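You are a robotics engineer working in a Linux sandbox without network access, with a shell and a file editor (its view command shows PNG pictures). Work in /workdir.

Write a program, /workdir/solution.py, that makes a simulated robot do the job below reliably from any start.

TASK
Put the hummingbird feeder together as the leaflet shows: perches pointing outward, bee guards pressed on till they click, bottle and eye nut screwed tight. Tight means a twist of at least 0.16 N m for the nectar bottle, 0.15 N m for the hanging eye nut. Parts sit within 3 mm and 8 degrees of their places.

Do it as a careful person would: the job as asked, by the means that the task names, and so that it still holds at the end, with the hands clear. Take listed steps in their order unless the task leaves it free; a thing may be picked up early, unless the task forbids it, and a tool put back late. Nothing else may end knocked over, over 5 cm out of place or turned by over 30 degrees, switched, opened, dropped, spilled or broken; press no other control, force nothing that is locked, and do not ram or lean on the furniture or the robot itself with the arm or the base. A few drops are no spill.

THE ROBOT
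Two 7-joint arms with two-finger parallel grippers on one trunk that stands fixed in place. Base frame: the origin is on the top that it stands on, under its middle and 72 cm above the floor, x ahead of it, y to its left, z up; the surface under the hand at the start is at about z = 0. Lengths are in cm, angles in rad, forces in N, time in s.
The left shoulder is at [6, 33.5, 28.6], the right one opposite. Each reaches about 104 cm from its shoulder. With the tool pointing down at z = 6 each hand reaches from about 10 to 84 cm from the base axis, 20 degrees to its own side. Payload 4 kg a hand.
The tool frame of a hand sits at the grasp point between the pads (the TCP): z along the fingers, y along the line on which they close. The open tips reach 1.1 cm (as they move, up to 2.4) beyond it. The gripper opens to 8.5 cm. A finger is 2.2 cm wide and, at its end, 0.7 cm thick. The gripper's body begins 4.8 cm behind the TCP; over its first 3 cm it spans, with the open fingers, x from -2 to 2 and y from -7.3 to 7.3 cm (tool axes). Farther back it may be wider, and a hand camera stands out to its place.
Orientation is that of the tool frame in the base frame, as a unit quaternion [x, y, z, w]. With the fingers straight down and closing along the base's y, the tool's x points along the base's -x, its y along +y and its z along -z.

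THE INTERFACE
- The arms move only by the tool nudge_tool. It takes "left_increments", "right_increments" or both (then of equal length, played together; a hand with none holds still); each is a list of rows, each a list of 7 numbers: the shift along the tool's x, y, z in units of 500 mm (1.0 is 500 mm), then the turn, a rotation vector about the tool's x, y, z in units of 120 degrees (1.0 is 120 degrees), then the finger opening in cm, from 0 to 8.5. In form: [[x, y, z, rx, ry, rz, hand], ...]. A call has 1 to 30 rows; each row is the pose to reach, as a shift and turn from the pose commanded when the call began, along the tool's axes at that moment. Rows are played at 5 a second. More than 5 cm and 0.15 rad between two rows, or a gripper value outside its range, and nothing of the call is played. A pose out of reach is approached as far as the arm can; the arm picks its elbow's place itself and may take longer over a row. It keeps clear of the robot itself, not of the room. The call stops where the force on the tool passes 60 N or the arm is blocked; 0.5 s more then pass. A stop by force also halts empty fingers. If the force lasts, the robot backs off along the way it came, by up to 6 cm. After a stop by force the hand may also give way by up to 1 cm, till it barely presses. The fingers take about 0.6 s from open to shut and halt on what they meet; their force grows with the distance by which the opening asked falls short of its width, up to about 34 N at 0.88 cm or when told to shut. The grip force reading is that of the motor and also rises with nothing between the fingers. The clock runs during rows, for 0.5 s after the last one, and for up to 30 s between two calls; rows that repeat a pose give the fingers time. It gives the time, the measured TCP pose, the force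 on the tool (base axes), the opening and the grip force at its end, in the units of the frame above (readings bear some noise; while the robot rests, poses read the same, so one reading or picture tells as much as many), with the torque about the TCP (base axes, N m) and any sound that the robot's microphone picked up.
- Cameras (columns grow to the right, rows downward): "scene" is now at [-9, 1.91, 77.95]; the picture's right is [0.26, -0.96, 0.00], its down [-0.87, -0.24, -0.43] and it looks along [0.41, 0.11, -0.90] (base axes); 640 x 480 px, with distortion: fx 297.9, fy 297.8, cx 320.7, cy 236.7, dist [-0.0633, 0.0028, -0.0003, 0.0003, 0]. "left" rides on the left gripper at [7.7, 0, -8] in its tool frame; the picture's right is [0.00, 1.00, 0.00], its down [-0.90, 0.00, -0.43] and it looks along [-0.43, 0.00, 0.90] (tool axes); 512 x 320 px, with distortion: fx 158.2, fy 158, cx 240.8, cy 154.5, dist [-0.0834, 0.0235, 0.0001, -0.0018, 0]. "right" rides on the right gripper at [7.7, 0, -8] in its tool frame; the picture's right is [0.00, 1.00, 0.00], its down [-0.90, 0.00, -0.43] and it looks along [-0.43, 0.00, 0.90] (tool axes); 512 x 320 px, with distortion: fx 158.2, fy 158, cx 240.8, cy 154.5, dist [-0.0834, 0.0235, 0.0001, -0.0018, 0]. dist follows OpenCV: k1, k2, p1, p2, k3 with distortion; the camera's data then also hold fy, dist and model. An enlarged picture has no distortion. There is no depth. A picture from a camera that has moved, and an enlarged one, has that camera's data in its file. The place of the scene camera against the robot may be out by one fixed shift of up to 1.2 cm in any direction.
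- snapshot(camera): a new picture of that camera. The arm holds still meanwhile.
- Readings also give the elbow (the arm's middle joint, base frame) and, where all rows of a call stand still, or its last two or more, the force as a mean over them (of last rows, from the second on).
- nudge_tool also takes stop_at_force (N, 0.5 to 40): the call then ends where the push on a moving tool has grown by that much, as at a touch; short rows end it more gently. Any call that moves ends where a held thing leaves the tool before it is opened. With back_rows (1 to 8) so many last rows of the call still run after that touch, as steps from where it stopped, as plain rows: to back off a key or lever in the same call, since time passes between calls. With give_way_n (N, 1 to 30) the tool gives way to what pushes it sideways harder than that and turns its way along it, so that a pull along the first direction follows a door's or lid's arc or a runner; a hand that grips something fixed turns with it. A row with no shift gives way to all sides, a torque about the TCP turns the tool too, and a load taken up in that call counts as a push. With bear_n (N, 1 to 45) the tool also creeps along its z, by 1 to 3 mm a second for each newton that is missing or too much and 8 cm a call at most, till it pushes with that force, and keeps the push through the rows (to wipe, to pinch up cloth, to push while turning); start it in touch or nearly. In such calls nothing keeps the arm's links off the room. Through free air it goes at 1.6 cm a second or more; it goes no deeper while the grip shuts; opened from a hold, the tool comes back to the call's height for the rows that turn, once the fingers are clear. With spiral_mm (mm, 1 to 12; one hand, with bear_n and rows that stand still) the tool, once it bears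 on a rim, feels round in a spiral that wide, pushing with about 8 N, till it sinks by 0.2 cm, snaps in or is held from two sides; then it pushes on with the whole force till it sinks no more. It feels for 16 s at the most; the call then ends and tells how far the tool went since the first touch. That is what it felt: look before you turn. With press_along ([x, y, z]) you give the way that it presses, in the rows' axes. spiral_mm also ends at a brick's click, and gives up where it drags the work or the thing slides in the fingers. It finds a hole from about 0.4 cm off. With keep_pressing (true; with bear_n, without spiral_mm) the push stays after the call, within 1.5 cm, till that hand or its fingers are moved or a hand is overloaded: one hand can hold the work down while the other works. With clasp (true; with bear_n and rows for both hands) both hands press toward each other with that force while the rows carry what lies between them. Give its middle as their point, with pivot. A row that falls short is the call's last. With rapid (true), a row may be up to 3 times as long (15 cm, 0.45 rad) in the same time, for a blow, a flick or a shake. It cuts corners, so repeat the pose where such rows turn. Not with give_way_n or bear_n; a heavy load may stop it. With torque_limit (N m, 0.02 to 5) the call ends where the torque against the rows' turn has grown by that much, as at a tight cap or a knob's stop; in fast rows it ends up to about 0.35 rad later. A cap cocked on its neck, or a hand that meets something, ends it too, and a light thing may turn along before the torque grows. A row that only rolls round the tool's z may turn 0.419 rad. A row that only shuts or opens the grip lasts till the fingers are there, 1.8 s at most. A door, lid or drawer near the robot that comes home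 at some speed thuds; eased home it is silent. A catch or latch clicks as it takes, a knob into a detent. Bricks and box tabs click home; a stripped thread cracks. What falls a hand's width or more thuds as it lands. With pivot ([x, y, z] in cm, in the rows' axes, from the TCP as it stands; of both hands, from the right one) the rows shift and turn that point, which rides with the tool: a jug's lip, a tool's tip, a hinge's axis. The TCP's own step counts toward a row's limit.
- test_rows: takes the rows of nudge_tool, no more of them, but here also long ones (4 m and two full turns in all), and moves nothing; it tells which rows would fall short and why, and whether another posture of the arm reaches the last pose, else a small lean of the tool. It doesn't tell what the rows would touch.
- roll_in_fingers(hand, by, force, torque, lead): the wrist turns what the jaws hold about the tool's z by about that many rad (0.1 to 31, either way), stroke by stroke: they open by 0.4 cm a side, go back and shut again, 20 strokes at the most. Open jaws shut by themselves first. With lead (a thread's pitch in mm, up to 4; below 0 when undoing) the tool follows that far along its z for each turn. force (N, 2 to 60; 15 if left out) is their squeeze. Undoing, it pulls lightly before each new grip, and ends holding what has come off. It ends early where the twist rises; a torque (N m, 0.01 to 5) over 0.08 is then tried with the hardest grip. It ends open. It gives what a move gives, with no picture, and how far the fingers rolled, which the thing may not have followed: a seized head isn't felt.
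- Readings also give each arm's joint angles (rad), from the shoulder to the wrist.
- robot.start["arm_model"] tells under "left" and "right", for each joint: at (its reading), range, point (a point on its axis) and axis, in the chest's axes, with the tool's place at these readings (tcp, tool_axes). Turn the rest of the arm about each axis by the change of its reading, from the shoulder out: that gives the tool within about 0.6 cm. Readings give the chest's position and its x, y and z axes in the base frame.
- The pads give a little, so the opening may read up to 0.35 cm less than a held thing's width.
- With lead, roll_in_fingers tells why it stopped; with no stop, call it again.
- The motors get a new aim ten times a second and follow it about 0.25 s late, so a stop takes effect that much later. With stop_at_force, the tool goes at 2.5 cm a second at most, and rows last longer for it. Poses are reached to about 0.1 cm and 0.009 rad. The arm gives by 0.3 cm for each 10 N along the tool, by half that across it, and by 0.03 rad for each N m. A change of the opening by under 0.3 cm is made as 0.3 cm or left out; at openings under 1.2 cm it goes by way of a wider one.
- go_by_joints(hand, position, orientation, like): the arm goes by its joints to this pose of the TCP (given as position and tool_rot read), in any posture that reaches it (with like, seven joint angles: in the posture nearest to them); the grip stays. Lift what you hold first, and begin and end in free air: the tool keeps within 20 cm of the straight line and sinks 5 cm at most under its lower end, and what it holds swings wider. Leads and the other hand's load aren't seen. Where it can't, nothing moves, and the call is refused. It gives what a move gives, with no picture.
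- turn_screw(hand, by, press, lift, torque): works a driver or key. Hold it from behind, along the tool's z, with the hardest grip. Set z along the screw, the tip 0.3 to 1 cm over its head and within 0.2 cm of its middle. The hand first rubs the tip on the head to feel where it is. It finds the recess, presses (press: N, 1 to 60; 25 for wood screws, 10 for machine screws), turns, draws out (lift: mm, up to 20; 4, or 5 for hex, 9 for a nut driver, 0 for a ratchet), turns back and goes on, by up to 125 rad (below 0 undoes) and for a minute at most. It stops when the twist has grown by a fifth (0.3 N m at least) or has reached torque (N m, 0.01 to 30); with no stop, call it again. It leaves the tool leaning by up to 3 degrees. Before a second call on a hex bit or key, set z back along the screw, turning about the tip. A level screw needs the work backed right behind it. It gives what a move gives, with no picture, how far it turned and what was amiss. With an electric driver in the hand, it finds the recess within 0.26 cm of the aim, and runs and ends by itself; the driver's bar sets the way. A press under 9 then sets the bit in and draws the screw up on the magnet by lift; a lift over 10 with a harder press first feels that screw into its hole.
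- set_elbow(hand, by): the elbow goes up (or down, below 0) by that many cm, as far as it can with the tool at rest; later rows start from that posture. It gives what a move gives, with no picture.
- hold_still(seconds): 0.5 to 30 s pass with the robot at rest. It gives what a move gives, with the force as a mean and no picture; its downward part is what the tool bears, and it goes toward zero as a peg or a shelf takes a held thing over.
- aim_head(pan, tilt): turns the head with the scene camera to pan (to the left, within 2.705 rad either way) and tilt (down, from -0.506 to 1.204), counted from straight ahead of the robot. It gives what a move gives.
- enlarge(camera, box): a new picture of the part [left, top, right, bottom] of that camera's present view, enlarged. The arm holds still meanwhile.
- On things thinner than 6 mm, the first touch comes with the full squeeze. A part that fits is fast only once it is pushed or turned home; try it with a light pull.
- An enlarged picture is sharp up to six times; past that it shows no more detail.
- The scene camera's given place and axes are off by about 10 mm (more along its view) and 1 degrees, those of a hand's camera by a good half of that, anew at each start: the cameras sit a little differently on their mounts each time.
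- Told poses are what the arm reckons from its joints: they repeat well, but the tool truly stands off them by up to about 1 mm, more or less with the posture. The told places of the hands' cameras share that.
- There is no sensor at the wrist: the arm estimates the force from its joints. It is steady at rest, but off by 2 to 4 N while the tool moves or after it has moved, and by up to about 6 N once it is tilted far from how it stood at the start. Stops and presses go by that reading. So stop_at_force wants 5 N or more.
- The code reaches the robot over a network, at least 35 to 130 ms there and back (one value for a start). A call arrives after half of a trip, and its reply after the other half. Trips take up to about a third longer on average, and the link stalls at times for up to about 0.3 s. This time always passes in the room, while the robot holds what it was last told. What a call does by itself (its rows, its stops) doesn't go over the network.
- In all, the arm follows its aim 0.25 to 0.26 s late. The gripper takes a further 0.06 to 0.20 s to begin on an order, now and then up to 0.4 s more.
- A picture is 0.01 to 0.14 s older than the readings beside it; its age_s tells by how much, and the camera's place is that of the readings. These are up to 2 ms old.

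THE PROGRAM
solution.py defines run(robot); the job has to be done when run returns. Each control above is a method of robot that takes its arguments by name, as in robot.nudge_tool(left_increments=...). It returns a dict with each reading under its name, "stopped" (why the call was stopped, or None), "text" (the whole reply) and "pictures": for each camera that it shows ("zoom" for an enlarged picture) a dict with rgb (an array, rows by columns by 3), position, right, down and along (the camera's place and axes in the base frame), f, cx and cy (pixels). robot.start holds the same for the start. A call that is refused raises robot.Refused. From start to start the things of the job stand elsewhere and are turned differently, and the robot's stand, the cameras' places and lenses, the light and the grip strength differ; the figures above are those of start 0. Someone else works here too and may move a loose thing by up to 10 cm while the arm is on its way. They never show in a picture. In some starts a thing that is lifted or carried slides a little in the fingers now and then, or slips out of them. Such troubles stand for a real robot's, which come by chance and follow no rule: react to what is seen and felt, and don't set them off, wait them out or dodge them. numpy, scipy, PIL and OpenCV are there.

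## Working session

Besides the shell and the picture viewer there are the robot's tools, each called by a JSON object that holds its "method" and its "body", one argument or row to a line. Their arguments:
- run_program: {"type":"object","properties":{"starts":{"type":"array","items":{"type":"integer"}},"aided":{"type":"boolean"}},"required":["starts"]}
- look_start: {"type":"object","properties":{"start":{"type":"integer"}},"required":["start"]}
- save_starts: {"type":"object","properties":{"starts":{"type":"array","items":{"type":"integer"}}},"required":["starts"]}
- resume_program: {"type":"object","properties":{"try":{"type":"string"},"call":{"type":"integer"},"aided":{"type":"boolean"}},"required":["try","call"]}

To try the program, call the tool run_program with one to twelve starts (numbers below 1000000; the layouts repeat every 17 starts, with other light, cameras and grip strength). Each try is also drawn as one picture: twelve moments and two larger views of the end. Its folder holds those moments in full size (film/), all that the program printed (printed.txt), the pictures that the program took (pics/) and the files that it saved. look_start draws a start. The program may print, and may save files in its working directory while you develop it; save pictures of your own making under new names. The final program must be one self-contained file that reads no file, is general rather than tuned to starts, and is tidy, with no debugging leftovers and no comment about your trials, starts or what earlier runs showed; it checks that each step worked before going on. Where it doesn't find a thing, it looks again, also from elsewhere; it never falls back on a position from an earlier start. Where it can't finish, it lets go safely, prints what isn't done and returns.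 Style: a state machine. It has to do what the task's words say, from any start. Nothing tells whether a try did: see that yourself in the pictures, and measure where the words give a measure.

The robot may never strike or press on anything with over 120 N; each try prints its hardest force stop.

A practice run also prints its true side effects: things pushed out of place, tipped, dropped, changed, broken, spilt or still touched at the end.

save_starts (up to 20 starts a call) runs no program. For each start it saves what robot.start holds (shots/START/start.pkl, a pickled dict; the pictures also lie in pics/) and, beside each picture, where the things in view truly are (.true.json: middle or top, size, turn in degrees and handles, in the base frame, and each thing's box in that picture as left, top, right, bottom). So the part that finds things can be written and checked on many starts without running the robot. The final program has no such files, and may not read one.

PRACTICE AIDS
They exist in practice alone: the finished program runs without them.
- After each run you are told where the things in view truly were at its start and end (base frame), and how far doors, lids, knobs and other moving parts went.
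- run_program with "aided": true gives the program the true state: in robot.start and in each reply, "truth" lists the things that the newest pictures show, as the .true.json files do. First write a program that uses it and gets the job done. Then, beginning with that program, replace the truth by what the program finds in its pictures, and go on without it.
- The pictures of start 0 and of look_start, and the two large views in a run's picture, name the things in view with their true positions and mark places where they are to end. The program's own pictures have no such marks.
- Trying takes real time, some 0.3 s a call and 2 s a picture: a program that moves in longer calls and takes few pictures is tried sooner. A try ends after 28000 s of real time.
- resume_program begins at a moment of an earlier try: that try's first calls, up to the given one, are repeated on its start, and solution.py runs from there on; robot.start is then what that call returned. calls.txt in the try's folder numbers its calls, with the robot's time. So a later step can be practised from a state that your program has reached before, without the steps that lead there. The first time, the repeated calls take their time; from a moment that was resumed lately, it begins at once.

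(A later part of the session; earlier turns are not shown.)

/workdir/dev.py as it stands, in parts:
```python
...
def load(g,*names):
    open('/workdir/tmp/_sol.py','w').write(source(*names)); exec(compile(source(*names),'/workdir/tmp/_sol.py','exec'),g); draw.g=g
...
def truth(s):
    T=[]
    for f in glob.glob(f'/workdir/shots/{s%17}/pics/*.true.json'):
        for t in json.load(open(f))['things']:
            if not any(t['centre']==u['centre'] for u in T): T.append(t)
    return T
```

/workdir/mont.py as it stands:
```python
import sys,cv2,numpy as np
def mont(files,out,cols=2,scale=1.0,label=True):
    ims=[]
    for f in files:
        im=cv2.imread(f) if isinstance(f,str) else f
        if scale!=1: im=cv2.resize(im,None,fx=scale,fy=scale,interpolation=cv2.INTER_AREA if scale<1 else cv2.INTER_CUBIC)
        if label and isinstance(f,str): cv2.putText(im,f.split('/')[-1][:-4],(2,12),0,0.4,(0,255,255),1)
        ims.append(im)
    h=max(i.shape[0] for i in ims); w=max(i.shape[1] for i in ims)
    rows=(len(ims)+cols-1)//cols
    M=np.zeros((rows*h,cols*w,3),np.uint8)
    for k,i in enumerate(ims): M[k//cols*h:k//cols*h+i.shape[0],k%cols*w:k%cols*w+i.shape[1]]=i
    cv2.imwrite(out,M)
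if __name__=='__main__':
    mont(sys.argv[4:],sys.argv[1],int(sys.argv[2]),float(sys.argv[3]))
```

```bash
cd /workdir && cat src/h_world.py src/i_plan.py
```

```text
# ---------------------------------------------------------------- what is known about the table

CEILING = 105.0
FURNITURE = (LEAFLET, RACK, STAND)


def ball_room(balls, obstacles, limit):
    """For each ball its clearance from a set of balls, up to a limit."""
    centres, radii = balls[:, :3], balls[:, 3]
    outside = norm(np.clip(obstacles[:, :3], centres.min(axis=0), centres.max(axis=0)) - obstacles[:, :3])
    near = obstacles[outside < obstacles[:, 3] + radii.max() + limit]
    return (cdist(centres, near[:, :3]) - near[:, 3]).min(axis=1, initial=np.inf) - radii


def lies_over(upper, lower):
    """How many points of one thing lie straight above points of another."""
    above, below = upper.cloud, lower.cloud
    distance, nearest = cKDTree(below[:, :2]).query(above[:, :2], distance_upper_bound=0.6 * lower.kind.spacing)
    hit = np.isfinite(distance)
    return np.sum(above[hit, 2] > below[nearest[hit], 2] + 0.1) * upper.kind.spacing ** 2


class World:
    """The table, the feeder as far as it is built, and the other things."""

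    def __init__(self):
        self.table, self.feeder, self.things = None, [], []
        self.hints, self.cells, self.visits = [], np.zeros((0, 3)), np.zeros(0)

    @property
    def basin(self):
        return self.feeder[0]

    @property
    def loose(self):
        return [thing for thing in self.things if thing.kind in PARTS]

    def all_but(self, *things):
        return [thing for thing in (*self.feeder, *self.things) if thing not in things]

    def of(self, kind):
        return [thing for thing in self.things if thing.kind is kind]

    def set_table(self, table, leaflet):
        """Takes the table with its y axis toward the wall, which is behind the leaflet."""
        if table.pose[:3, 1] @ leaflet.pose[:3, 0] < 0:
            table.pose = table.pose @ turn(Z * PI)
        self.table = table
        self.things = [leaflet] + [thing for thing in self.things if thing.kind is not LEAFLET]

    def clearance(self, balls, obstacles, skip=(), limit=0.5):
        """The least clearance of each set of balls from the room, the things and some other balls."""
        flat = balls.reshape(-1, 4)
        centres, radii = flat[:, :3], flat[:, 3]
        room = np.minimum(centres[:, 2] - 0.1, CEILING - centres[:, 2])
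        if self.table:
            local = carry(inverse(self.table.pose), centres)
            beyond = (np.abs(local[:, :2]) - TABLE_SIZE / 2).max(axis=1)
            room = np.minimum(room, np.maximum(20 - beyond, centres[:, 2] - 33))
            room = np.minimum(room, TABLE_SIZE[1] / 2 + 2 - local[:, 1])
        room = np.minimum(room - radii, ball_room(flat, obstacles, limit))
        low, high = centres.min(axis=0), centres.max(axis=0)
        for thing in self.all_but(*skip):
            reach = radii + thing.doubt + limit
            if norm(np.clip(thing.middle, low, high) - thing.middle) < thing.solid.radius + reach.max():
                room = np.minimum(room, thing.distance(centres, reach) - radii - thing.doubt)
        return np.minimum(room.reshape(balls.shape[:-1]).min(axis=-1), limit)

    def riders(self, part):
        """The loose things that would be lifted with a part."""
        return [thing for thing in neighbours(self.loose, part.middle, part.solid.radius)
                if thing is not part and lies_over(thing, part) > max(0.4, lies_over(part, thing))]

    def in_sight(self, view, points, besides=None):
        """Which points a view shows."""
        points = np.atleast_2d(points)
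        solids = [*shapes(self.all_but(besides)), *view.screens]
        return view.open_to(points) & ~hidden(view, view.local(points), solids)

    def track(self, view, thing, reach=0.5):
        """Refits a thing close to its known pose; tells whether it is still there."""
        others = neighbours(self.all_but(thing), thing.middle, thing.solid.radius + 8)
        near = view.around(thing.middle, thing.solid.radius + reach + 1, 60 / thing.solid.radius + 10)
        trial = Thing(thing.kind, thing.pose)
        slide(near, trial, reach, others)
        fit([trial.expect(SNUG)], [near], reaches_for(near, trial, 0.12), others)
        trial = settled([near], trial, others)
        if trial.score > 0.8 * GOOD:
            thing.pose, thing.score, thing.doubt = trial.pose, trial.score, doubt_in(view, thing)
        return trial.score > 0.8 * GOOD

    def observe(self, view, kinds=BY_SIZE):
        """Brings what is known about the things up to date with a view."""
        stale = []
        for thing in list(self.things):
            if thing.kind in kinds and self.in_sight(view, thing.cloud[::len(thing.solid.cloud) // 30], thing).mean() > 0.6:
                if thing.doubt > 0.3 or filled(view, thing, self.all_but(thing)) < 0.5:
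                    stale.append(thing)
        self.things = [thing for thing in self.things if thing not in stale]
        self.hints = [(kind, spot) for kind, spot in self.hints if kind not in kinds or not self.in_sight(view, spot)[0]]
        for kind in kinds:
            for old in [thing for thing in stale if thing.kind is kind]:
                new = recognise([view], kind, old.middle, old.doubt + 0.4, self.all_but(), [old.pose] if kind in FURNITURE else [], 3)
                if new and new.score > GOOD and not clashes(new, self.all_but()):
                    old.pose, old.score, old.doubt = new.pose, new.score, doubt_in(view, new)
                    self.things.append(old)
                elif kind in FURNITURE:
                    self.things.append(old)
            if sum(thing.kind is kind for thing in self.feeder) < kind.count:
                found, odd = discover(view, kind, self.all_but(), self.table)
                self.hints += [(kind, spot) for spot in odd]
                self.admit(view, kind, found)

    def admit(self, view, kind, found):
        """Adds new things of a kind, and forgets the least certain ones if there are too many."""
        for thing in found:
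            thing.doubt = doubt_in(view, thing)
        known = sorted(found + self.of(kind), key=lambda thing: (thing.doubt, -thing.score))
        room = kind.count - sum(thing.kind is kind for thing in self.feeder)
        self.things = [thing for thing in self.things if thing.kind is not kind] + known[:room]
        self.hints += [(kind, thing.middle) for thing in known[room:]]

    def track_feeder(self, view, others=(), reach=0.6):
        """Refits the feeder as a whole; tells whether it is still there."""
        others = [*neighbours(self.things, self.basin.middle, 20), *others]
        trial = [Thing(thing.kind, thing.pose) for thing in self.feeder]
        guide = trial[len(trial) > 1]
        probe = Thing(guide.kind, guide.pose)
        slide(view, probe, reach, [*others, *(thing for thing in trial if thing is not guide)])
        displace(trial, probe.pose @ inverse(guide.pose))
        fit([trial[0].expect(LEVEL)], [view], reaches_for(view, trial[0], 0.15), others, riders=trial[1:])
        if guide.score < 0.8 * GOOD:
            return False
        for thing, fitted in zip(self.feeder, trial):
            thing.pose, thing.score = fitted.pose, fitted.score
        return True


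def doubt_in(view, thing):
    """How far off a pose may be that was found in a view."""
    return 0.9 if not view.screens else 0.5 if view.scale(thing.middle) < 14 else 0.15


# ---------------------------------------------------------------- planning

LIFT, MARGIN = 6.0, 2.0
GAPS = (0.3, 0.55, 0.9)


class Grasps:
    """All the ways to hold a part of some kind, as tool poses in the part's frame."""

    def __init__(self, kind):
        sides, depths = (values.ravel() for values in np.meshgrid(
            np.arange(-0.9, 1.0, 0.3), (-0.1, 0.15, 0.3, 0.45, 0.6, 0.8, 1.1, 1.5, 2.0)))
        part, records = Thing(kind, np.eye(4)), []
        for grip, roll in itertools.product(kind.grips, np.arange(36) * 10 * DEG):
            across = unit(cross(grip.axis, Z if abs(grip.axis[2]) < 0.99 else X))
            centre = frame(np.column_stack([across, grip.axis, cross(across, grip.axis)]), grip.places.mean(axis=0))
            centre, tip = centre @ turn(Y * roll), tip_reach(grip.width)
            tools = centre @ np.array([shift(side, 0, depth - tip) for side, depth in zip(sides, depths)])
            places = carry(inverse(centre), grip.places)
            inside = np.minimum(1.1 - np.abs(places[:, 0] - sides[:, None]), depths[:, None] - places[:, 2])
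            quality = (0.8 * ramp(inside, -0.1, 0.25) + 0.2 * ramp(inside, 0.25, 0.9)).mean(axis=1)
            balls = moved_balls(tools, hand_balls(round(grip.width + 2 * GAPS[0], 1))).reshape(-1, 4)
            room = (part.distance(balls[:, :3], balls[:, 3] + 0.2) - balls[:, 3]).reshape(len(tools), -1).min(axis=1)
            family = len(records)
            records += [(tools[k], quality[k], grip.width, grip.exact, family)
                        for k in np.flatnonzero((room > 0.1) & (quality > 0.3))]
        self.tools, self.quality, self.widths, self.exact, self.families = map(np.array, zip(*records))
        marks = np.array([[(x, y * (width / 2 + 1.05), tip_reach(width)) for x in (-1.1, 1.1) for y in (-1, 1)]
                          + [(0, 0, -11.6), (-4, 0, -10.8), (8.4, 0, -9.6)] for width in self.widths])
        self.marks = np.float32(marks @ np.swapaxes(self.tools[:, :3, :3], 1, 2) + self.tools[:, None, :3, 3])

    def screen(self, chain, poses, floor, index):
        """For part poses and grasps: whether the arm may reach with the hand above a floor, and the tool's lean."""
        tools = self.tools[index]
        heights = np.float32(poses[:, 2, :3]) @ self.marks[index].reshape(-1, 3).T
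        heights = (heights.reshape(len(poses), len(index), 7) - np.float32([0, 0, 0, 0, 4.6, 2.2, 2.5])).min(axis=2)
        reached = chain.within_reach(carry(poses, tools[:, :3, 3] - chain.hand * tools[:, :3, 2]))
        lean = np.arccos(np.clip(-poses[:, 2, :3] @ tools[:, :3, 2].T, -1, 1))
        return reached & (heights + poses[:, 2, 3:] > floor + 0.16), lean


grasps_of = functools.lru_cache(None)(Grasps)


class Goal:
    """Poses, any of which would do for a part; with `step`, they are seats on the feeder."""

    def __init__(self, poses, step=None, costs=0.0):
        self.poses, self.step, self.costs = np.array(poses), step, costs + np.zeros(len(poses))
        self.floor = self.poses[0, 2, 3] if step else 0.0
        self.lean = step.lean if step else PI / 2

    def way_up(self, tool, kind):
        """The corners of the way from the tool's pose at the goal to where it hovers before."""
        if not self.step:
            return [shift(Z * LIFT) @ tool]
        above = shift(Z * (self.step.entry + 3)) @ tool
        return [above, shift(-unit(tool[:3, 0] * (1, 1, 0)) * min(kind.girth + 1, 8)) @ above]


class Visit:
    """A call of the hand at a tool pose, with its postures backed off empty and raised with the part."""

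    def __init__(self, tool, opening, backed, raised):
        self.tool, self.opening, self.backed, self.raised = tool, opening, backed, raised


class Plan:
    """How an arm takes a part to a goal. The part is expected to turn by `twist` as the fingers shut."""

    def __init__(self, arm, grasp, width, twist, goal, pick, place):
        self.arm, self.grasp, self.width, self.twist = arm, grasp, width, twist
        self.goal, self.pick, self.place = goal, pick, place
        self.end = place.tool @ inverse(grasp)


def twisted(part, twist):
    return turn_about(Z * twist, part.middle) @ part.pose


def effort(chain, q, reference):
    """The cost of postures: the way there, and how awkward they are."""
    way = np.abs(q - reference)
    return (way.max(axis=-1) + way.mean(axis=-1) + np.abs(q[..., 2]) + 0.3 * np.abs(q[..., 4])
            + 4 * np.maximum(0.35 - chain.slack(q), 0))


class Pilot:
    """Plans the arms' motions among the things, and moves them through free air."""

    def __init__(self, body, world):
        self.body, self.world, self.random = body, world, np.random.default_rng(0)

    def room(self, arm, q, opening, load=(), skip=(), limit=0.5, other=PARK):
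        """The clearance of an arm's postures; `load` holds balls in the tool frame."""
        tools, points, _ = arm.chain.forward(q)
        hand = moved_balls(tools, np.vstack([hand_balls(round(opening, 1)), *load]))
        links, mate = link_balls(points), arm.other.balls(other)
        upper = links[:, :6]
        folded = norm(hand[:, :, None, :3] - upper[:, None, :, :3]) - hand[:, :, None, 3] - upper[:, None, :, 3]
        return np.min([self.world.clearance(np.hstack([hand, links[:, 6:]]), np.vstack([self.body.trunk, mate]), skip, limit),
                       self.world.clearance(upper, np.vstack([MAST, arm.other.column, mate]), skip, limit),
                       folded.min(axis=(1, 2))], axis=0)

    def escapes(self, arm, q):
        """A posture, and some others above and behind it."""
        tool, result = arm.chain.forward(q)[0], [q]
        for height, back in ((7, 0), (0, 12), (14, 5), (30, 0)):
            path, able = arm.chain.follow(q, between(tool, shift(Z * height) @ tool @ shift(0, 0, -back), 3.5))
            result.append(path[-1] if able else q - np.eye(7)[1] * (height + back / 3) / 70)
        return result

    def routes(self, arm, goal):
        """Lists of postures that lead to a goal by straight and free joint moves, the shortest first."""
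        load = [moved_balls(arm.hold, arm.load.kind.balls)] if arm.load else []
        ends = np.array([arm.q, goal])

        def room(q):
            return self.room(arm, q, arm.width, load, limit=MARGIN + 0.1, other=arm.other.q)

        tight, tips = room(ends), arm.chain.forward(ends)[0][:, :3, 3]
        nodes = [*self.escapes(arm, ends[0]), *self.escapes(arm, ends[1])]
        middle = (nodes[4] + nodes[9]) / 2
        detours = [np.r_[middle[0], PARK[1:6], middle[6]], *(middle + self.random.normal(0, 0.35, (14, 7)))]
        nodes += [q for q in detours if arm.chain.slack(q) > 0.1]

        @functools.lru_cache(None)
        def free(a, b):
            q = np.linspace(nodes[a], nodes[b], int(np.abs(nodes[b] - nodes[a]).max() / 0.025) + 2)
            away = cdist(arm.chain.forward(q)[0][:, :3, 3], tips)
            need = np.minimum((tight - 0.25 + 0.2 * np.maximum(away - 4, 0)).min(axis=1), MARGIN)
            return all((room(q[part]) >= need[part]).all() for part in (np.s_[::6], np.s_[:]))

        chains = [list(dict.fromkeys([0, a, *via, b, 5])) for a in range(5) for b in range(5, 10)
                  for via in [[], *([k] for k in range(10, len(nodes)))]]
        chains.sort(key=lambda chain: sum(0.3 + np.abs(nodes[b] - nodes[a]).max() for a, b in zip(chain, chain[1:])))
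        return ([nodes[k] for k in chain] for chain in chains
                if free(chain[-2], 5) and all(map(free, chain, chain[1:])))

    def pieces(self, arm, a, b):
        """Splits a joint move until the tool keeps near the straight line of each piece."""
        tips = arm.chain.forward(np.linspace(a, b, 9))[0][:, :3, 3]
        if norm(tips - np.linspace(tips[0], tips[-1], 9)).max() < 13 and tips[:, 2].min() > tips[[0, -1], 2].min() - 3:
            return [b]
        return self.pieces(arm, a, (a + b) / 2) + self.pieces(arm, (a + b) / 2, b)

    def travel(self, arm, goal):
        """Takes an arm to a posture; tells whether there was a way."""
        for _ in range(3):
            route = next(self.routes(arm, goal), None)
            if route is None:
                return False
            for q in [q for a, b in zip(route, route[1:]) for q in self.pieces(arm, a, b)]:
                try:
                    stopped = np.abs(arm.q - q).max() > 0.005 and arm.swing_to(q)["stopped"]
                except Trouble:
                    break
                if stopped:
                    raise Trouble(f"the {arm.name} arm was stopped: {stopped}")
                if np.abs(arm.q - q).max() > 0.15:
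                    break
            else:
                return True
        return False

    def park(self, arm):
        if not arm.parked and not self.travel(arm, np.r_[PARK[:6], arm.q[6]]):
            raise Trouble(f"the {arm.name} arm finds no way back")

    def go(self, arm, goal):
        self.park(arm.other)
        if not self.travel(arm, goal):
            raise Trouble(f"the {arm.name} arm finds no way to its goal")

    def face(self, arm, point, earlier=(), besides=()):
        """Takes a hand's camera to a good view of a point, unlike the earlier camera poses; tells if it did."""
        self.park(arm.other)
        sight = np.array([-np.sin(12 * DEG), 0, np.cos(12 * DEG)])
        choices = list(itertools.product((24, 31, 40, 52), np.arange(12) * PI / 6, np.array([-62, -48, -35, -12, 10, 30]) * DEG))
        tools = np.array([shift(point) @ pointing(azimuth, lean) @ shift(-distance * sight - arm.mount[:3, 3])
                          for distance, azimuth, lean in choices])
        distance, _, lean = np.transpose(choices)
        cameras = tools @ arm.mount
        cost = (distance - 24) / 8 + np.abs(np.abs(lean + 12 * DEG) - 23 * DEG) * 2
        for camera in earlier:
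            cost += 2 * np.exp(-(angle(cameras[:, :3, 0], camera[:3, 0]) / 1.2) ** 2)
            cost += 2 * np.exp(-(angle(cameras[:, :3, 3] - point, camera[:3, 3] - point) / 0.4) ** 2)
        line = point + unit(cameras[:, None, :3, 3] - point) * np.r_[2.5:10:1.0, 10:24:2.0][:, None]
        blocked = self.world.clearance(np.pad(line, ((0, 0), (0, 0), (0, 1)), constant_values=0.5), self.body.trunk, besides) < 0
        index, q = arm.chain.postures(tools, (0.0, 0.6, -0.6))
        order = np.argsort((cost + 5 * blocked)[index] + 0.6 * effort(arm.chain, q, arm.q))
        free = (k for batch in np.array_split(order, len(order) // 20 + 1) if len(batch)
                for k in batch[self.room(arm, q[batch], arm.width, limit=3) > 2.5])
        return any(self.travel(arm, q[k]) for k in itertools.islice(free, 6))

    def widest_gaps(self, tools, widths, skip):
        """For each tool pose the widest free gap between pad and part, or 0 if there is none."""
        gaps, index = np.zeros(len(tools)), np.arange(len(tools))
        for gap in GAPS:
            if len(index):
                balls = np.array([moved_balls(tools[k], hand_balls(round(widths[k] + 2 * gap, 1))) for k in index])
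                index = index[self.world.clearance(balls, self.body.trunk, skip, 0.1) > 0]
                gaps[index] = gap
        return gaps

    def visit(self, arm, tool, width, gap, load, way_up, skip, reference):
        """The best visit to a tool pose, if there is any."""
        chain, opening = arm.chain, max(width + 2 * gap, 1.3)
        q = chain.postures([tool])[1]
        if not len(q):
            return None
        backed, able = chain.follow(q, between(tool, tool @ shift(0, 0, -BACK), 1.25))
        raised, fit_to = chain.follow(q, [pose for a, b in zip([tool, *way_up], way_up) for pose in between(a, b, 1.25)])
        for k in np.argsort(effort(chain, q, reference)):
            if (able[k] and fit_to[k] and self.room(arm, np.vstack([q[k], backed[:, k]]), opening, skip=skip).min() > -0.05
                    and self.room(arm, raised[:, k], width, skip=skip).min() > -0.05
                    and self.room(arm, raised[-3:, k], width, [load], skip).min() > 0):
                return Visit(tool, opening, backed[-1, k], raised[-1, k])
        return None

    def placing(self, arm, kind, grasp, width, goal, skip, reference):
        """The best visit that takes a part in a given grasp to a goal, if there is any."""
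        tools = goal.poses @ grasp
        lean = angle(tools[:, :3, 2], -Z)
        able = (lean < goal.lean) & arm.chain.within_reach(tools[:, :3, 3] - arm.chain.hand * tools[:, :3, 2])
        able &= moved_balls(tools, finger_balls(width))[..., 2].min(axis=1) > goal.floor + 0.45
        cost = 0.6 * lean ** 3 + goal.costs + 0.03 * angle(tools[:, :3, 0], arm.chain.forward(reference)[0][:3, 0])
        tools = tools[able][np.argsort(cost[able])[:32]]
        gaps, load = self.widest_gaps(tools, np.full(len(tools), width), skip), moved_balls(inverse(grasp), kind.balls)
        visits = (self.visit(arm, tools[k], width, gaps[k], load, goal.way_up(tools[k], kind), skip, reference)
                  for k in np.flatnonzero(gaps)[:5])
        return next(filter(None, visits), None)

    def transfer(self, arm, part, goal, skip=(), twist=0.0):
        """A plan for an arm to take a part to a goal with one grasp, if there is any."""
        kind, start, skip = part.kind, twisted(part, twist), (part, *skip)
        spin = turn(Z * np.arctan2(start[2, 1], start[2, 0]) * (kind.period < FIFTH and abs(start[2, 2]) < 0.95))
        grasps = grasps_of(kind)
        index = np.flatnonzero(grasps.exact | (goal.step is None))
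        able, lean = grasps.screen(arm.chain, (start @ spin)[None], max(part.cloud[:, 2].min(), -0.05), index)
        index = index[able[0]]
        score = grasps.quality[index] + 0.1 * grasps.exact[index] - 0.1 * lean[able] - 0.4 * lean[able] ** 3
        able, lean = grasps.screen(arm.chain, goal.poses @ spin, goal.floor, index)
        picks = start @ spin @ grasps.tools[index]
        score += np.where(able & (lean < goal.lean), -0.1 * lean - 0.6 * lean ** 3 - goal.costs[:, None], -np.inf).max(axis=0)
        score += self.random.uniform(0, 0.02, len(index)) - 0.02 * angle(picks[:, :3, 0], arm.pose[:3, 0])
        order = np.argsort(-score)[:min(np.isfinite(score).sum(), 3000)]
        widths, families, failures = grasps.widths[index], grasps.families[index], collections.Counter()
        for batch in np.array_split(order, len(order) // 150 + 1):
            gaps = self.widest_gaps(picks[batch], widths[batch], skip)
            for k, gap in sorted(zip(batch, gaps), key=lambda pair: -score[pair[0]] - 0.3 * pair[1]):
                if gap < GAPS[-1 if twist else 0] or failures[families[k]] >= 10 or len(failures) > 40:
                    continue
                grasp = spin @ grasps.tools[index[k]]
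                load = moved_balls(inverse(grasp), kind.balls)
                pick = self.visit(arm, picks[k], widths[k], gap, load, [shift(Z * LIFT) @ picks[k]], skip, arm.q)
                place = pick and self.placing(arm, kind, grasp, widths[k], goal, skip, pick.raised)
                if place:
                    return Plan(arm, grasp, widths[k], twist, goal, pick, place)
                failures[families[k]] += 2 if pick else 5
        return None

    def in_the_way(self, plan, part):
        """The loose things that a plan would touch."""
        balls = np.vstack([moved_balls(visit.tool @ shift(0, 0, -back), hand_balls(round(visit.opening, 1)))
                           for visit in (plan.pick, plan.place) for back in (0, BACK)]
                          + [moved_balls(plan.end, part.kind.balls)])
        return [thing for thing in self.world.loose if thing is not part
                and (thing.distance(balls[:, :3], balls[:, 3] + 1) - balls[:, 3]).min() < thing.doubt]

    def clear_spots(self, arm, part, count=2):
        """Places on the table with room all round, where this arm and, if possible, the other one can work."""
        spots = grid((35, 0), 66, 3)
        spots = spots[on_table(self.world.table, spots, 10) & (norm(spots - self.world.basin.middle) > 19 + part.solid.radius)]
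        balls = np.column_stack([spots[:, :2], np.full(len(spots), 13.0), np.zeros(len(spots))])
        room = np.min([ball_room(balls, self.body.trunk, 20) - 5]
                      + [thing.distance(spots, 20.0) - 6 * (thing.kind is LEAFLET) for thing in self.world.all_but(part)]
                      + [norm(spots - spot) + 1 for _, spot in self.world.hints], axis=0) - part.solid.radius
        strain = [np.maximum(np.abs(norm(spots[:, :2] - one.chain.shoulder[:2]) - 50) - 10, 0) for one in (arm, arm.other)]
        cost = (0.3 * strain[0] + 0.1 * strain[1] + 0.03 * norm(spots - self.world.basin.middle)
                + 0.5 * np.maximum(10 - room, 0) + 50 * (room < 2.5) + self.random.uniform(0, 0.5, len(spots)))
        chosen = []
        for _ in range(count):
            chosen.append(spots[cost.argmin()])
            cost[norm(spots - chosen[-1]) < 9] = np.inf
        return chosen

    def resting_places(self, arm, part):
        """Goals that lay a part in a clear spot: in its handiest rest, tipped from that more and more, or as it is."""
        kind, spots = part.kind, self.clear_spots(arm, part)
        for lies in (*kind.drops, [kind.at_rest(part.pose)[0]]):
            lies = [kind.lowered(shift(-carry(lie, kind.solid.middle)) @ lie) for lie in lies]
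            poses = np.array([shift(spot) @ turn(Z * yaw) @ lie for spot in spots for yaw in np.arange(8) * PI / 4 for lie in lies])
            yield Goal([*poses, *shift(Z * 0.7) @ poses], costs=np.repeat([0, 0.35], len(poses)))

    def set_aside(self, arms, part, skip=()):
        """A plan that lays a part in a clear spot, the handiest way up that can be had."""
        goals = [list(self.resting_places(arm, part)) for arm in arms]
        tries = [(arm, goal, 0) for rank in zip(*goals) for arm, goal in zip(arms, rank)]
        tries += [(arm, own[-1], twist) for twist in (0.25, -0.25, 0.5, -0.5) for arm, own in zip(arms, goals) if part.kind is PERCH]
        return next(filter(None, (self.transfer(arm, part, goal, skip, twist) for arm, goal, twist in tries)), None)
```

```bash
cd /workdir && cat src/j_job.py; cat build.py ed.py vm.py tmp/devtail.py tmp/x1.py
```

```text
# ---------------------------------------------------------------- the job

class Step:
    """A step of the leaflet: the parts' seats in the basin's frame, and how the parts go in.

    entry: how far above its seat a part meets the feeder; lean: how far the tool may lean there.
    """

    def __init__(self, kind, circle, height, entry, lean, press=0.0, twist=0.0):
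        self.kind, self.entry, self.lean, self.press, self.twist = kind, entry, lean * DEG, press, twist
        self.seats = [turn(Z * k * FIFTH) @ shift(circle, 0, height) for k in range(kind.count)]


STEPS = (Step(COVER, 0, 2.0, 2.1, 52),
         Step(FLOWER, TUBE_CIRCLE, 2.35, 1.75, 42),
         Step(GUARD, TUBE_CIRCLE, 3.25, 0.85, 52, press=25),
         Step(PERCH, SOCKET_CIRCLE, 1.8, 1.3, 40, press=15),
         Step(BOTTLE, 0, 2.0, 1.4, 62, twist=0.16),
         Step(MOAT, 0, 15.35, 3.0, 45),
         Step(NUT, 0, 17.35, 1.0, 12, twist=0.15))


class Job:
    """The state machine. Each state is a method that returns the next one, or None at the end."""

    def __init__(self, robot):
        self.body, self.world = Body(robot), World()
        self.pilot = Pilot(self.body, self.world)
        self.todo = [(step, seat) for step in STEPS for seat in step.seats]
        self.part = self.plan = self.overview = None
        self.errand, self.troubles, self.attempts = False, 0, 0
        self.looks = collections.defaultdict(list)

    def run(self, state):
        while state:
            try:
                state = state()
            except Trouble as trouble:
                print("Trouble:", trouble)
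                self.troubles += 1
                state = self.recover if self.troubles < 12 else self.give_up

    @property
    def step(self):
        return self.todo[0][0]

    def seats(self):
        """The empty seats of the present step, in the base frame."""
        return [self.world.basin.pose @ seat for step, seat in self.todo if step is self.step]

    def arms_for(self, *points):
        """The arms, the one that works more easily at the points first."""
        def strain(arm):
            distances = np.array([norm((point - arm.chain.shoulder)[:2]) for point in points])
            return np.sum(np.maximum(np.abs(distances - 49) - 19, 0)) + 0.05 * distances.sum() + 3 * arm.parked

        return sorted(self.body.arms, key=strain)

    def face(self, point, arms, earlier=(), besides=()):
        """Takes the first of the arms that can do so to a view of a point, and returns it."""
        for arm in arms:
            if self.pilot.face(arm, point, earlier, besides):
                return arm
        raise Trouble(f"no camera gets a view of {point.round()}")

    # ------------------------------------------------------------ getting to know the table

    def survey(self):
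        """Finds the table, the leaflet, the basin and other large things with the scene camera."""
        for arm in self.body.arms:
            self.pilot.park(arm)
        view = self.overview = self.body.overview(0.3 * np.sin(2 * self.troubles))
        table = find_table(view)
        leaflet = table and find_leaflet(view, table)
        if not leaflet:
            raise Trouble("the table or the leaflet is not in view")
        spots = grid(table.middle, 76, 0.7)
        basin = find_basin(view, spots[on_table(table, spots, 6)], [leaflet])
        if not basin or basin.score < 0.3:
            raise Trouble("the basin is not in view")
        self.world.feeder, self.world.things = [basin], []
        self.world.set_table(table, leaflet)
        self.world.observe(view, (COVER, BOTTLE, RACK, STAND, MOAT))
        for thing in self.world.all_but():
            thing.doubt = 3.0
        return self.calibrate

    def calibrate(self):
        """Learns how each hand's camera truly sits, from views of the basin."""
        basin, marks = self.world.basin, {thing: thing.middle for thing in self.world.all_but()}
        for arm in self.arms_for(basin.middle)[::-1]:
            views, poses, arm.eye = [], [], Eye()
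            for _ in range(4):
                self.face(basin.middle, [arm], [view.pose for view in views], [basin])
                self.body.rest()
                views.append(arm.photograph(basin.middle, 12.5))
                found = find_basin(views[-1], grid(basin.middle, 6, 0.4))
                if not found:
                    raise Trouble("the basin is no longer where it was")
                fit([found.expect(FREE)], views[-1:], (5, 3, 2, 1.2))
                poses.append(BASIN.twin_near(found.pose, basin.pose))
                basin.pose = shift(*found.middle[:2], 0) @ turn(Z * heading(poses[-1]))
            basin.pose = align_eye(arm.eye, views, poses, BASIN.solid)
            fit([basin.expect(FLAT)], views, (4, 2, 1.2), eyes=[arm.eye])
            if basin.score < 0.35:
                raise Trouble("the views of the basin do not agree")
        basin.doubt = 0.1
        for thing in [thing for thing in self.world.things if thing.kind in (COVER, RACK, STAND, MOAT)]:
            if thing.doubt > 1:
                arm = self.face(thing.middle, self.arms_for(thing.middle), besides=[thing])
                self.world.observe(arm.photograph(thing.middle, max(thing.solid.radius + 3, 11)), (COVER, BOTTLE, RACK, STAND, MOAT))
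        pairs = [(self.overview.project(mark), thing.middle) for thing, mark in marks.items()
                 if thing.doubt < 1 and thing in self.world.all_but()]
        aim_eye(self.overview, *map(np.array, zip(*pairs)))
        return self.take_stock

    def take_stock(self):
        """Finds the loose parts in the scene camera's view, now that the hands have shown how it sits."""
        view, self.overview = self.overview, None
        table = find_table(view)
        self.world.set_table(table, find_leaflet(view, table) or self.world.of(LEAFLET)[0])
        self.world.of(LEAFLET)[0].doubt = 1.0
        self.world.things = [thing for thing in self.world.things if thing.doubt < 2 or thing.kind in FURNITURE]
        self.world.observe(view)
        cells = grid(table.middle, 76, 4)
        self.world.cells = cells[on_table(table, cells, 2)] + 0.5 * Z
        self.world.visits = 0.5 * self.world.in_sight(view, self.world.cells)
        return self.choose

    # ------------------------------------------------------------ one part after the other

    def choose(self):
        """Picks the next part to work on."""
        if not self.todo:
            return self.finish
        self.attempts += 1
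        if self.attempts > 60:
            return self.give_up
        known = self.world.of(self.step.kind)
        if not known:
            return self.search
        self.part = min(known, key=lambda part: 15 * part.failures + 0.2 * norm(part.middle - self.world.basin.middle)
                        + 4 * self.arms_for(part.middle, self.world.basin.middle)[0].parked - 10 * (part is self.part))
        self.errand = False
        return self.look

    def search(self):
        """Looks for a missing part: at patches of its colour first, then wherever the hands have looked least."""
        world, kind = self.world, self.step.kind
        hints = [(len(self.looks[tuple(np.rint(spot[:2] / 8))]), k) for k, (hinted, spot) in enumerate(world.hints)
                 if hinted.colour == kind.colour]
        if hints and min(hints)[0] <= world.visits.min() + 1:
            spot, radius = world.hints.pop(min(hints)[1])[1], 8
        else:
            closeness = np.exp(-(cdist(world.cells, world.cells) / 9) ** 2)
            spot, radius = world.cells[np.argmax(closeness @ 0.1 ** world.visits)], 13
            world.visits[norm(world.cells - spot) < 7] += 0.3
        earlier = self.looks[tuple(np.rint(spot[:2] / 8))]
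        view = self.face(spot, self.arms_for(spot), earlier).photograph(spot, radius)
        earlier.append(view.pose)
        world.observe(view)
        return self.choose

    def look(self):
        """Has a close look at the part and its neighbours."""
        part, world = self.part, self.world
        earlier = self.looks[tuple(np.rint(part.middle[:2] / 8))]
        arm = self.face(part.middle, self.arms_for(part.middle, world.basin.middle), earlier * bool(part.failures), [part])
        view = arm.photograph(part.middle, max(10, part.solid.radius + 4))
        earlier.append(view.pose)
        part.doubt = max(part.doubt, 0.4)
        world.observe(view)
        if part not in world.things:
            return self.choose
        if part.solid.radius < 4:
            view = arm.photograph(part.middle, part.solid.radius + 2)
            found = recognise([view], part.kind, part.middle, 0.5, world.all_but(part), [part.pose], 5)
            if found.score < GOOD:
                world.things.remove(part)
                world.hints.append((part.kind, part.middle))
                return self.choose
            part.pose, part.score, part.doubt = found.pose, found.score, 0.15
        return self.make_plan

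    def make_plan(self):
        """Plans to take the part to its seat; failing that, to clear the way or to lay it down more handily."""
        part, pilot = self.part, self.pilot
        arms = self.arms_for(part.middle, self.world.basin.middle)
        goal = Goal([seat @ twin for seat in self.seats() for twin in part.kind.twins], self.step)

        def seat(skip=()):
            return None if self.errand else next(filter(None, (pilot.transfer(arm, part, goal, skip) for arm in arms)), None)

        blockers = self.world.riders(part)
        for attempt in (seat, functools.partial(pilot.set_aside, arms, part)):
            if not blockers:
                self.plan = attempt()
                if self.plan:
                    return self.pick
                bold = attempt(self.world.loose)
                blockers = pilot.in_the_way(bold, part) if bold else []
        part.failures += 1
        if not blockers or part.failures > 6:
            return self.choose
        self.part = min(blockers, key=lambda thing: thing.failures)
        self.errand = self.part.kind is not self.step.kind
        return self.look

    def pick(self):
        """Goes to the part, makes sure that it is still there, grips it and lifts it."""
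        part, plan, arm = self.part, self.plan, self.plan.arm
        arm.grip(plan.pick.opening)
        self.pilot.go(arm, plan.pick.backed)
        self.body.rest()
        planned = part.pose
        if not self.world.track(arm.photograph(part.middle, part.solid.radius + 1), part):
            part.failures += 1
            return self.look
        if np.greater(gap(planned, part.pose), (0.45, 0.2)).any():
            part.failures += 1
            return self.make_plan if part.failures < 6 else self.choose
        tool = twisted(part, plan.twist) @ plan.grasp
        tips = moved_balls(tool, finger_balls(plan.width))
        tool = shift(Z * max(0.0, part.cloud[:, 2].min() + 0.1 - (tips[:, 2] - tips[:, 3]).min())) @ tool
        arm.line(tool @ shift(0, 0, -2.5))
        if arm.line(tool, 0.3, stop_at_force=9)["stopped"]:
            arm.line(tool @ shift(0, 0, -BACK))
            raise Trouble(f"the fingers met something on the way to the {part.kind.name}")
        arm.grip(plan.width - 1.1 if plan.width > 2.4 else 0)
        if not plan.width - 0.55 < arm.width < plan.width + 0.4:
            arm.grip(plan.pick.opening)
            arm.line(tool @ shift(0, 0, -BACK))
            raise Trouble(f"the grip on the {part.kind.name} is not as planned")
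        self.world.things.remove(part)
        arm.take(part, inverse(arm.pose) @ twisted(part, plan.twist))
        arm.line(shift(Z * LIFT) @ arm.pose)
        return self.carry

    def carry(self):
        """Takes the part to where it hovers near its goal, and measures how it sits in the fingers."""
        part, plan, arm = self.part, self.plan, self.plan.arm
        arm.check_load()
        self.pilot.go(arm, plan.place.raised)
        self.body.rest()
        arm.check_load()
        arm.measure_load(self.world.all_but())
        return self.insert if plan.goal.step else self.set_down

    def set_down(self):
        """Lowers the part onto the table and lets go."""
        part, plan, arm = self.part, self.plan, self.plan.arm
        tool = part.kind.lowered(plan.end) @ inverse(arm.hold)
        if self.world.clearance(moved_balls(tool, hand_balls(arm.width)), self.body.trunk) < -0.05:
            tool = plan.place.tool
        tips = moved_balls(tool, finger_balls(arm.width))
        height = min(carry(tool @ arm.hold, part.solid.points)[:, 2].min(), (tips[:, 2] - tips[:, 3]).min())
        arm.line(shift(Z * (1 - height)) @ tool)
        arm.line(shift(Z * (-0.02 - height)) @ tool, 0.2, stop_at_force=7)
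        arm.release(plan.place.opening)
        part.pose, part.doubt, part.failures = part.kind.at_rest(part.pose)[0], 1.0, 0
        self.world.things.append(part)
        return self.choose

    def insert(self):
        """Lines the part up with its seat, lowers it, and presses it home if it needs that."""
        part, plan, arm, step = self.part, self.plan, self.plan.arm, self.step
        middle = (plan.end[:3, 3] + self.world.basin.middle) / 2
        if not self.world.track_feeder(arm.photograph(middle, 10.5), [part]):
            raise Trouble("the feeder is not where it was")
        seat = min(self.seats(), key=lambda seat: norm(seat[:3, 3] - plan.end[:3, 3]))
        seat = part.kind.twin_near(seat, plan.end)
        tool = seat @ inverse(arm.hold)
        arm.line(shift(Z * (step.entry + 2.5)) @ tool)
        arm.line(shift(Z * (step.entry + 0.4)) @ tool, 1.0)
        arm.line(shift(Z * -0.1) @ tool, 0.15, stop_at_force=8)
        short = arm.pose[2, 3] - tool[2, 3]
        if step.press:
            self.press(arm, tool)
        arm.release(plan.place.opening)
        part.pose = seat
        return self.verify

    def verify(self):
        """Checks that the part sits on its seat."""
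        part, arm, world = self.part, self.plan.arm, self.world
        self.todo.pop(int(np.argmin([norm(seat[:3, 3] - part.pose[:3, 3]) for seat in self.seats()])))
        world.feeder.append(part)
        self.body.rest()
        world.track_feeder(arm.photograph((part.middle + world.basin.middle) / 2, 10))
        part.doubt, self.attempts = 0.1, 0
        return self.choose

    def recover(self):
        if self.part:
            self.part.failures += 1
        return self.give_up

    def finish(self):
        for arm in self.body.arms:
            self.pilot.park(arm)

    def give_up(self):
        print("Not done:", ", ".join(step.kind.name for step, _ in self.todo))


def run(robot):
    job = Job(robot)
    job.run(job.survey)
"""build.py [final] [extra files...] [resume RUN CP]"""
import sys,pickle,base64,zlib
from dev import source
a=sys.argv[1:]; s=source()
if 'final' not in a:
    s+=open('tmp/devtail.py').read()
    for f in a:
        if f.endswith('.py'): s+='\n'+open(f).read()
    if 'resume' in a:
        i=a.index('resume'); n,name,b=pickle.load(open(f'runs/{a[i+1]}/log.pkl','rb'))[1][int(a[i+2])]
        s+=f'\nRESUME=({n},{name!r},{base64.b64encode(zlib.compress(b))!r})\n'; print('resume at call',n,name)
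compile(s,'solution.py','exec'); open('solution.py','w').write(s); print(len(s.splitlines()),'lines')
def sub(f,a,b,n=1):
    import glob
    f=glob.glob(f'/workdir/src/{f}_*.py')[0] if len(f)==1 else f
    s=open(f).read(); assert s.count(a)>=1,(f,a); open(f,'w').write(s.replace(a,b,n))
def between(f,a,b,new):
    import glob
    f=glob.glob(f'/workdir/src/{f}_*.py')[0] if len(f)==1 else f
    s=open(f).read(); i=s.index(a); j=s.index(b,i+1) if b else len(s); open(f,'w').write(s[:i]+new+s[j:])
"""vm.py RUN cols scale n... : montage of overlays (n) or raw pictures (rN)"""
import sys,glob,cv2
from mont import mont
r=glob.glob(f'runs/{sys.argv[1]}*')[0]; ims=[]
for n in sys.argv[4:]:
    im=cv2.imread(f'{r}/pics/{int(n[1:]):03d}_zoom.png' if n[0]=='r' else f'{r}/v{int(n):04d}.jpg')
    if im is None: print('no',n); continue
    if im.shape[1]>700: im=cv2.resize(im,None,fx=.45,fy=.45,interpolation=cv2.INTER_AREA)
    ims.append(im)
mont(ims,'tmp/a.png',int(sys.argv[2]),float(sys.argv[3]))


# ================================================================ DEV HARNESS
import time, pickle, io, sys, traceback, base64, zlib
np.set_printoptions(precision=2,suppress=True,linewidth=200)
KINDS={k.name:k for k in (*BY_SIZE,BASIN,LEAFLET,TABLE)}
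class Pk(pickle.Pickler):
    def persistent_id(s,o):
        if isinstance(o,Kind): return ('kind',o.name)
        if isinstance(o,Step): return ('step',o.kind.name)
        if isinstance(o,Solid):
            for k in KINDS.values():
                if k.solid is o: return ('solid',k.name)
        if isinstance(o,(Spy,View)): return ('none',0)
        if isinstance(o,type) and o.__name__ in ('Job','Body','Arm','World','Pilot','Thing','Eye','Chain','Plan','Goal','Visit'): return ('cls',o.__name__)
class Up(pickle.Unpickler):
    def persistent_load(s,p):
        t,n=p
        return {'kind':lambda:KINDS[n],'solid':lambda:KINDS[n].solid,'step':lambda:[x for x in STEPS if x.kind.name==n][0],'none':lambda:None,'cls':lambda:globals()[n]}[t]()
def dumps(job):
    job.body.reading={k:v for k,v in job.body.reading.items() if k not in('pictures','arm_model','truth')}
    f=io.BytesIO(); Pk(f).dump(job); return f.getvalue()
def loads(b): return Up(io.BytesIO(b)).load()
class D: job=None; pending=[]; out=None; n=0; log=[]; cps=[]; draw=True
def say(*a):
    print(*[f'{x:.2f}' if isinstance(x,(float,np.floating)) else x for x in a],file=D.out); D.out.flush()
def overlay(view,things):
    im=view.rgb[:,:,::-1].clip(0,255).astype(np.uint8).copy()
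    for b in things:
        if view.local(b.middle)[2]<2 or not view.shows(view.project(b.middle),-b.solid.radius*view.scale(b.middle)): continue
        o=Outline(view,b,[c for c in things if c is not b],500)
        if not len(o.points): continue
        px=o.locate()[1]
        for (x,y),r in zip(np.rint(px).astype(int),o.rim): im[y,x]=(255,0,255) if r else (255,120,0)
        cv2.putText(im,f'{b.kind.name.split()[-1][:2]}{b.score*100:.0f}',tuple(np.clip(px.max(0),10,view.size-[35,3]).astype(int).tolist()),0,.38,(255,0,0),1)
    return im
def flush():
    while D.pending and D.draw:
        n,v=D.pending.pop(0); j=D.job
        try:
            im=overlay(v,j.world.all_but()+[a.load for a in j.body.arms if a.load]+([j.world.table] if j.world.table and not v.screens else []))
            cv2.putText(im,f'{n} {D.state}',(2,12),0,.4,(0,255,255),1); cv2.imwrite(f'v{n:04d}.jpg',im)
        except Exception as e: say('overlay',repr(e))
class Spy:
    def __init__(s,robot): s._r=robot; s.start=robot.start; s.Refused=robot.Refused
    def __getattr__(s,name):
        def f(**k):
            flush()
            try: r=getattr(s._r,name)(**k)
            except s.Refused as e:
                say('  REFUSED',name,str(e)[:300]); D.log.append((D.n,name,k,str(e))); raise
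            D.n+=1
            D.log.append((D.n,name,k,{a:({c:{x:y for x,y in p.items() if x!='rgb'} for c,p in b.items()} if a=='pictures' else b) for a,b in r.items() if a!='truth'}))
            extra={a:b for a,b in r.items() if not a.startswith(('left_','right_','left j','right j','chest','head','stopped in')) and a not in('time','text','pictures','stopped','truth')}
            if name!='enlarge' and (r['stopped'] or extra): say('  ',D.n,name,(r['stopped'] or '')[:110],str(extra)[:400] if extra else '')
            return r
        return f
def after(cls,name,fn):
    old=getattr(cls,name)
    def new(*a,**k):
        t=time.process_time(); r=old(*a,**k); fn(r,time.process_time()-t,*a,**k); return r
    setattr(cls,name,new)
def p6(T): return np.r_[T[:3,3],rotvec(T[:3,:3])/DEG]
def att(T): return f'{T[:3,3]} tilt {np.arccos(np.clip(T[2,2],-1,1))/DEG:.0f}'
after(Arm,'photograph',lambda r,t,*a:D.pending.append((D.n,r)))
after(Body,'overview',lambda r,t,*a:D.pending.append((D.n,r)))
after(Pilot,'transfer',lambda r,t,s,arm,part,goal,skip=(),twist=0:say('   transfer',arm.name,'seat' if goal.step else 'aside',len(skip),twist,t,
      r and f'lean {angle(r.pick.tool[:3,2],-Z)/DEG:.0f}>{angle(r.place.tool[:3,2],-Z)/DEG:.0f} w {r.width} open {r.pick.opening:.1f} {r.place.opening:.1f} to {att(r.end)}'))
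def wrapd(cls,name,get,label):
    old=getattr(cls,name)
    def new(*a,**k):
        A=get(*a).copy(); r=old(*a,**k); B=get(*a); say('  ',D.n,name,r,label(A,B,*a)); return r
    setattr(cls,name,new)
dl=lambda A,B:np.r_[B[:3,3]-A[:3,3],rotvec(B[:3,:3]@A[:3,:3].T)/DEG]
wrapd(World,'track',lambda s,v,t,*a:t.pose,lambda A,B,s,v,t,*a:f'{dl(A,B)} z {t.cloud[:,2].min():.2f} s {t.score:.2f}')
wrapd(World,'track_feeder',lambda s,*a:s.basin.pose,lambda A,B,s,*a:f'{dl(A,B)} z {B[2,3]:.2f} s {np.array([t.score for t in s.feeder[:2]])}')
wrapd(Arm,'measure_load',lambda s,*a:s.hold,lambda A,B,s,*a:f'{dl(A,B)} s {s.load.score:.2f} w {s.read("grip_width")} y {carry(B,s.load.solid.middle)[1]:.2f}')
def state_line(j,name):
    flush(); D.state=name
    D.cps.append((D.n,name,dumps(j)))
    p=j.part
    say(f'[{len(D.cps)-1}] #{D.n} t={j.body.reading["time"]:.0f} cpu={time.process_time():.0f} {name}',f'{p.kind.name} {att(p.pose)} s {p.score:.2f}' if p and name in('look','make_plan') else '')
def save():
    pickle.dump((D.log,D.cps),open('log.pkl','wb'))
def devrun(j,state):
    while state:
        state_line(j,state.__name__)
        if state.__name__=='choose': save()
        try: state=state()
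        except Trouble as e:
            say('TROUBLE',e); print('Trouble:',e)
            j.troubles+=1
            state=j.recover if j.troubles<12 else j.give_up
        if hasattr(D,'stop') and state and D.stop(j,state.__name__): break
    state_line(j,'end')
RESUME=None
def setup(job): pass
def run(robot):
    D.out=open('log.txt','w'); spy=Spy(robot)
    try:
        if RESUME:
            D.n,name,b=RESUME; job=D.job=loads(zlib.decompress(base64.b64decode(b))); job.body.robot=spy; job.body.reading.update(robot.start)
        else:
            job=D.job=Job(spy); name='survey'
        setup(job); devrun(job,getattr(job,name))
    except Exception:
        say(traceback.format_exc()); print(traceback.format_exc()[-600:])
    save()
def setup(job):
    job.todo=[(st,se) for st in STEPS[:4] for se in st.seats[:2]]
def press(self,arm,tool):
    for k in range(10):
        say('    press dz',arm.pose[2,3]-tool[2,3],'F',arm.read('contact_force'),'w',arm.read('grip_width'))
        if arm.read('contact_force')[2]>30: break
        arm.glide([shift(Z*-0.15)@arm.pose]*3)
    arm.photograph(arm.load.middle*0+carry(arm.pose@arm.hold,[0,0,0]),3)
Job.press=press
```

```bash
cd /workdir && cat dev.py | head -60; ls runs; python - <<'E'
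import json,glob
f=sorted(glob.glob('shots/6/pics/*.true.json'))
print(f)
seen=set()
for t in json.load(open([x for x in f if 'scene' in x][0])):
    n=t.get('name')
    print({k:v for k,v in t.items() if k not in('box',)})
E
```

```text
"""Offline helpers."""
import glob,json,pickle,sys,time,cv2,numpy as np
from mont import mont
np.set_printoptions(precision=2,suppress=True,linewidth=170)
def source(*names): return ''.join(open(f).read() for f in sorted(glob.glob('/workdir/src/*.py')) if not names or f.split('/')[-1][0] in names)
def load(g,*names):
    open('/workdir/tmp/_sol.py','w').write(source(*names)); exec(compile(source(*names),'/workdir/tmp/_sol.py','exec'),g); draw.g=g
def pic(path):
    d=json.load(open(path[:-4]+'.json')); d['rgb']=cv2.imread(path)[:,:,::-1]; return d
def draw(view,things,others=(),k=1,label=False):
    im=cv2.resize(view.rgb[:,:,::-1].clip(0,255).astype(np.uint8),None,fx=k,fy=k,interpolation=cv2.INTER_CUBIC if k>1 else cv2.INTER_AREA)
    for b in things:
        o=draw.g['Outline'](view,b,[c for c in (*others,*things) if c is not b],1200)
        if not len(o.points): continue
        _,px,_=o.locate()
        for p,r in zip(px,o.rim):
            x,y=np.rint((p+.5)*k-.5).astype(int); im[y:y+1+(k>1.5),x:x+1+(k>1.5)]=(255,0,255) if r else (255,120,0)
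        if label: cv2.putText(im,f'{b.kind.name.split()[-1][:2]}{b.score*100:.0f}',tuple(((px.max(0))*k).astype(int).tolist()),0,.38,(255,0,0),1)
    return im
def truth(s):
    T=[]
    for f in glob.glob(f'/workdir/shots/{s%17}/pics/*.true.json'):
        for t in json.load(open(f))['things']:
            if not any(t['centre']==u['centre'] for u in T): T.append(t)
    return T
002_start1
003_start0
004_start0
005_start13
005_start17
005_start7
005_start9
006_start17
007_start17
008_start17
008_start18
008_start19
008_start20
008_start21
008_start22
008_start23
008_start24
008_start25
009_start35
009_start40
009_start42
010_start40
['shots/6/pics/000_left.true.json', 'shots/6/pics/000_right.true.json', 'shots/6/pics/000_scene.true.json']Traceback (most recent call last):
  File "<stdin>", line 6, in <module>
AttributeError: 'str' object has no attribute 'get'
```

```bash
cd /workdir && python - <<'E'
from dev import *
seen={}
for s in range(17):
    for t in truth(s):
        seen.setdefault(t['name'],[]).append(t)
for n,ts in seen.items():
    print(n,len(ts),{k:v for k,v in ts[0].items() if k not in('box','name')})
E
ls runs/010_start40 | grep -v '^v0' ; tail -5 runs/010_start40/printed.txt; sed -n 1,12p runs/010_start40/calls.txt | cut -c1-200
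```

```text
feeder basin 17 {'centre': [28.5, 16.4, 2.0], 'size': [16.5, 17.3, 4.0], 'yaw': -90.0, 'tilt': 0, 'foot_top_z': [0.0, 4.1]}
basin cover 17 {'centre': [40.5, 36.0, 0.7], 'size': [14.4, 14.4, 1.4], 'yaw': 55.0, 'tilt': 0, 'foot_top_z': [0.0, 1.4]}
feeder flower 83 {'centre': [22.9, -20.4, 0.5], 'size': [3.2, 3.3, 0.9], 'yaw': 104.0, 'tilt': 0, 'foot_top_z': [0.0, 0.9]}
feeder perch 81 {'centre': [27.3, 65.2, 0.7], 'size': [4.4, 3.6, 2.5], 'yaw': -171.0, 'tilt': 23, 'foot_top_z': [-1.3, 2.6]}
ant moat 17 {'centre': [43.2, 9.5, 1.1], 'size': [5.2, 5.2, 2.2], 'yaw': 62.0, 'tilt': 0, 'foot_top_z': [0.0, 2.2]}
bee guard 57 {'centre': [13.0, 20.1, 0.8], 'size': [1.7, 1.7, 1.6], 'yaw': -147.0, 'tilt': 0, 'foot_top_z': [0.0, 1.6]}
calls.txt
film
film.png
log.pkl
log.txt
pics
printed.txt
solution.py
1 4.5 s go_by_joints
2 7.9 s go_by_joints
3 9.0 s aim_head
4 9.1 s enlarge
5 9.2 s enlarge
6 9.3 s enlarge
7 9.5 s enlarge
8 9.6 s enlarge
9 9.7 s enlarge
10 9.8 s enlarge
11 9.9 s enlarge
12 10.0 s enlarge
```

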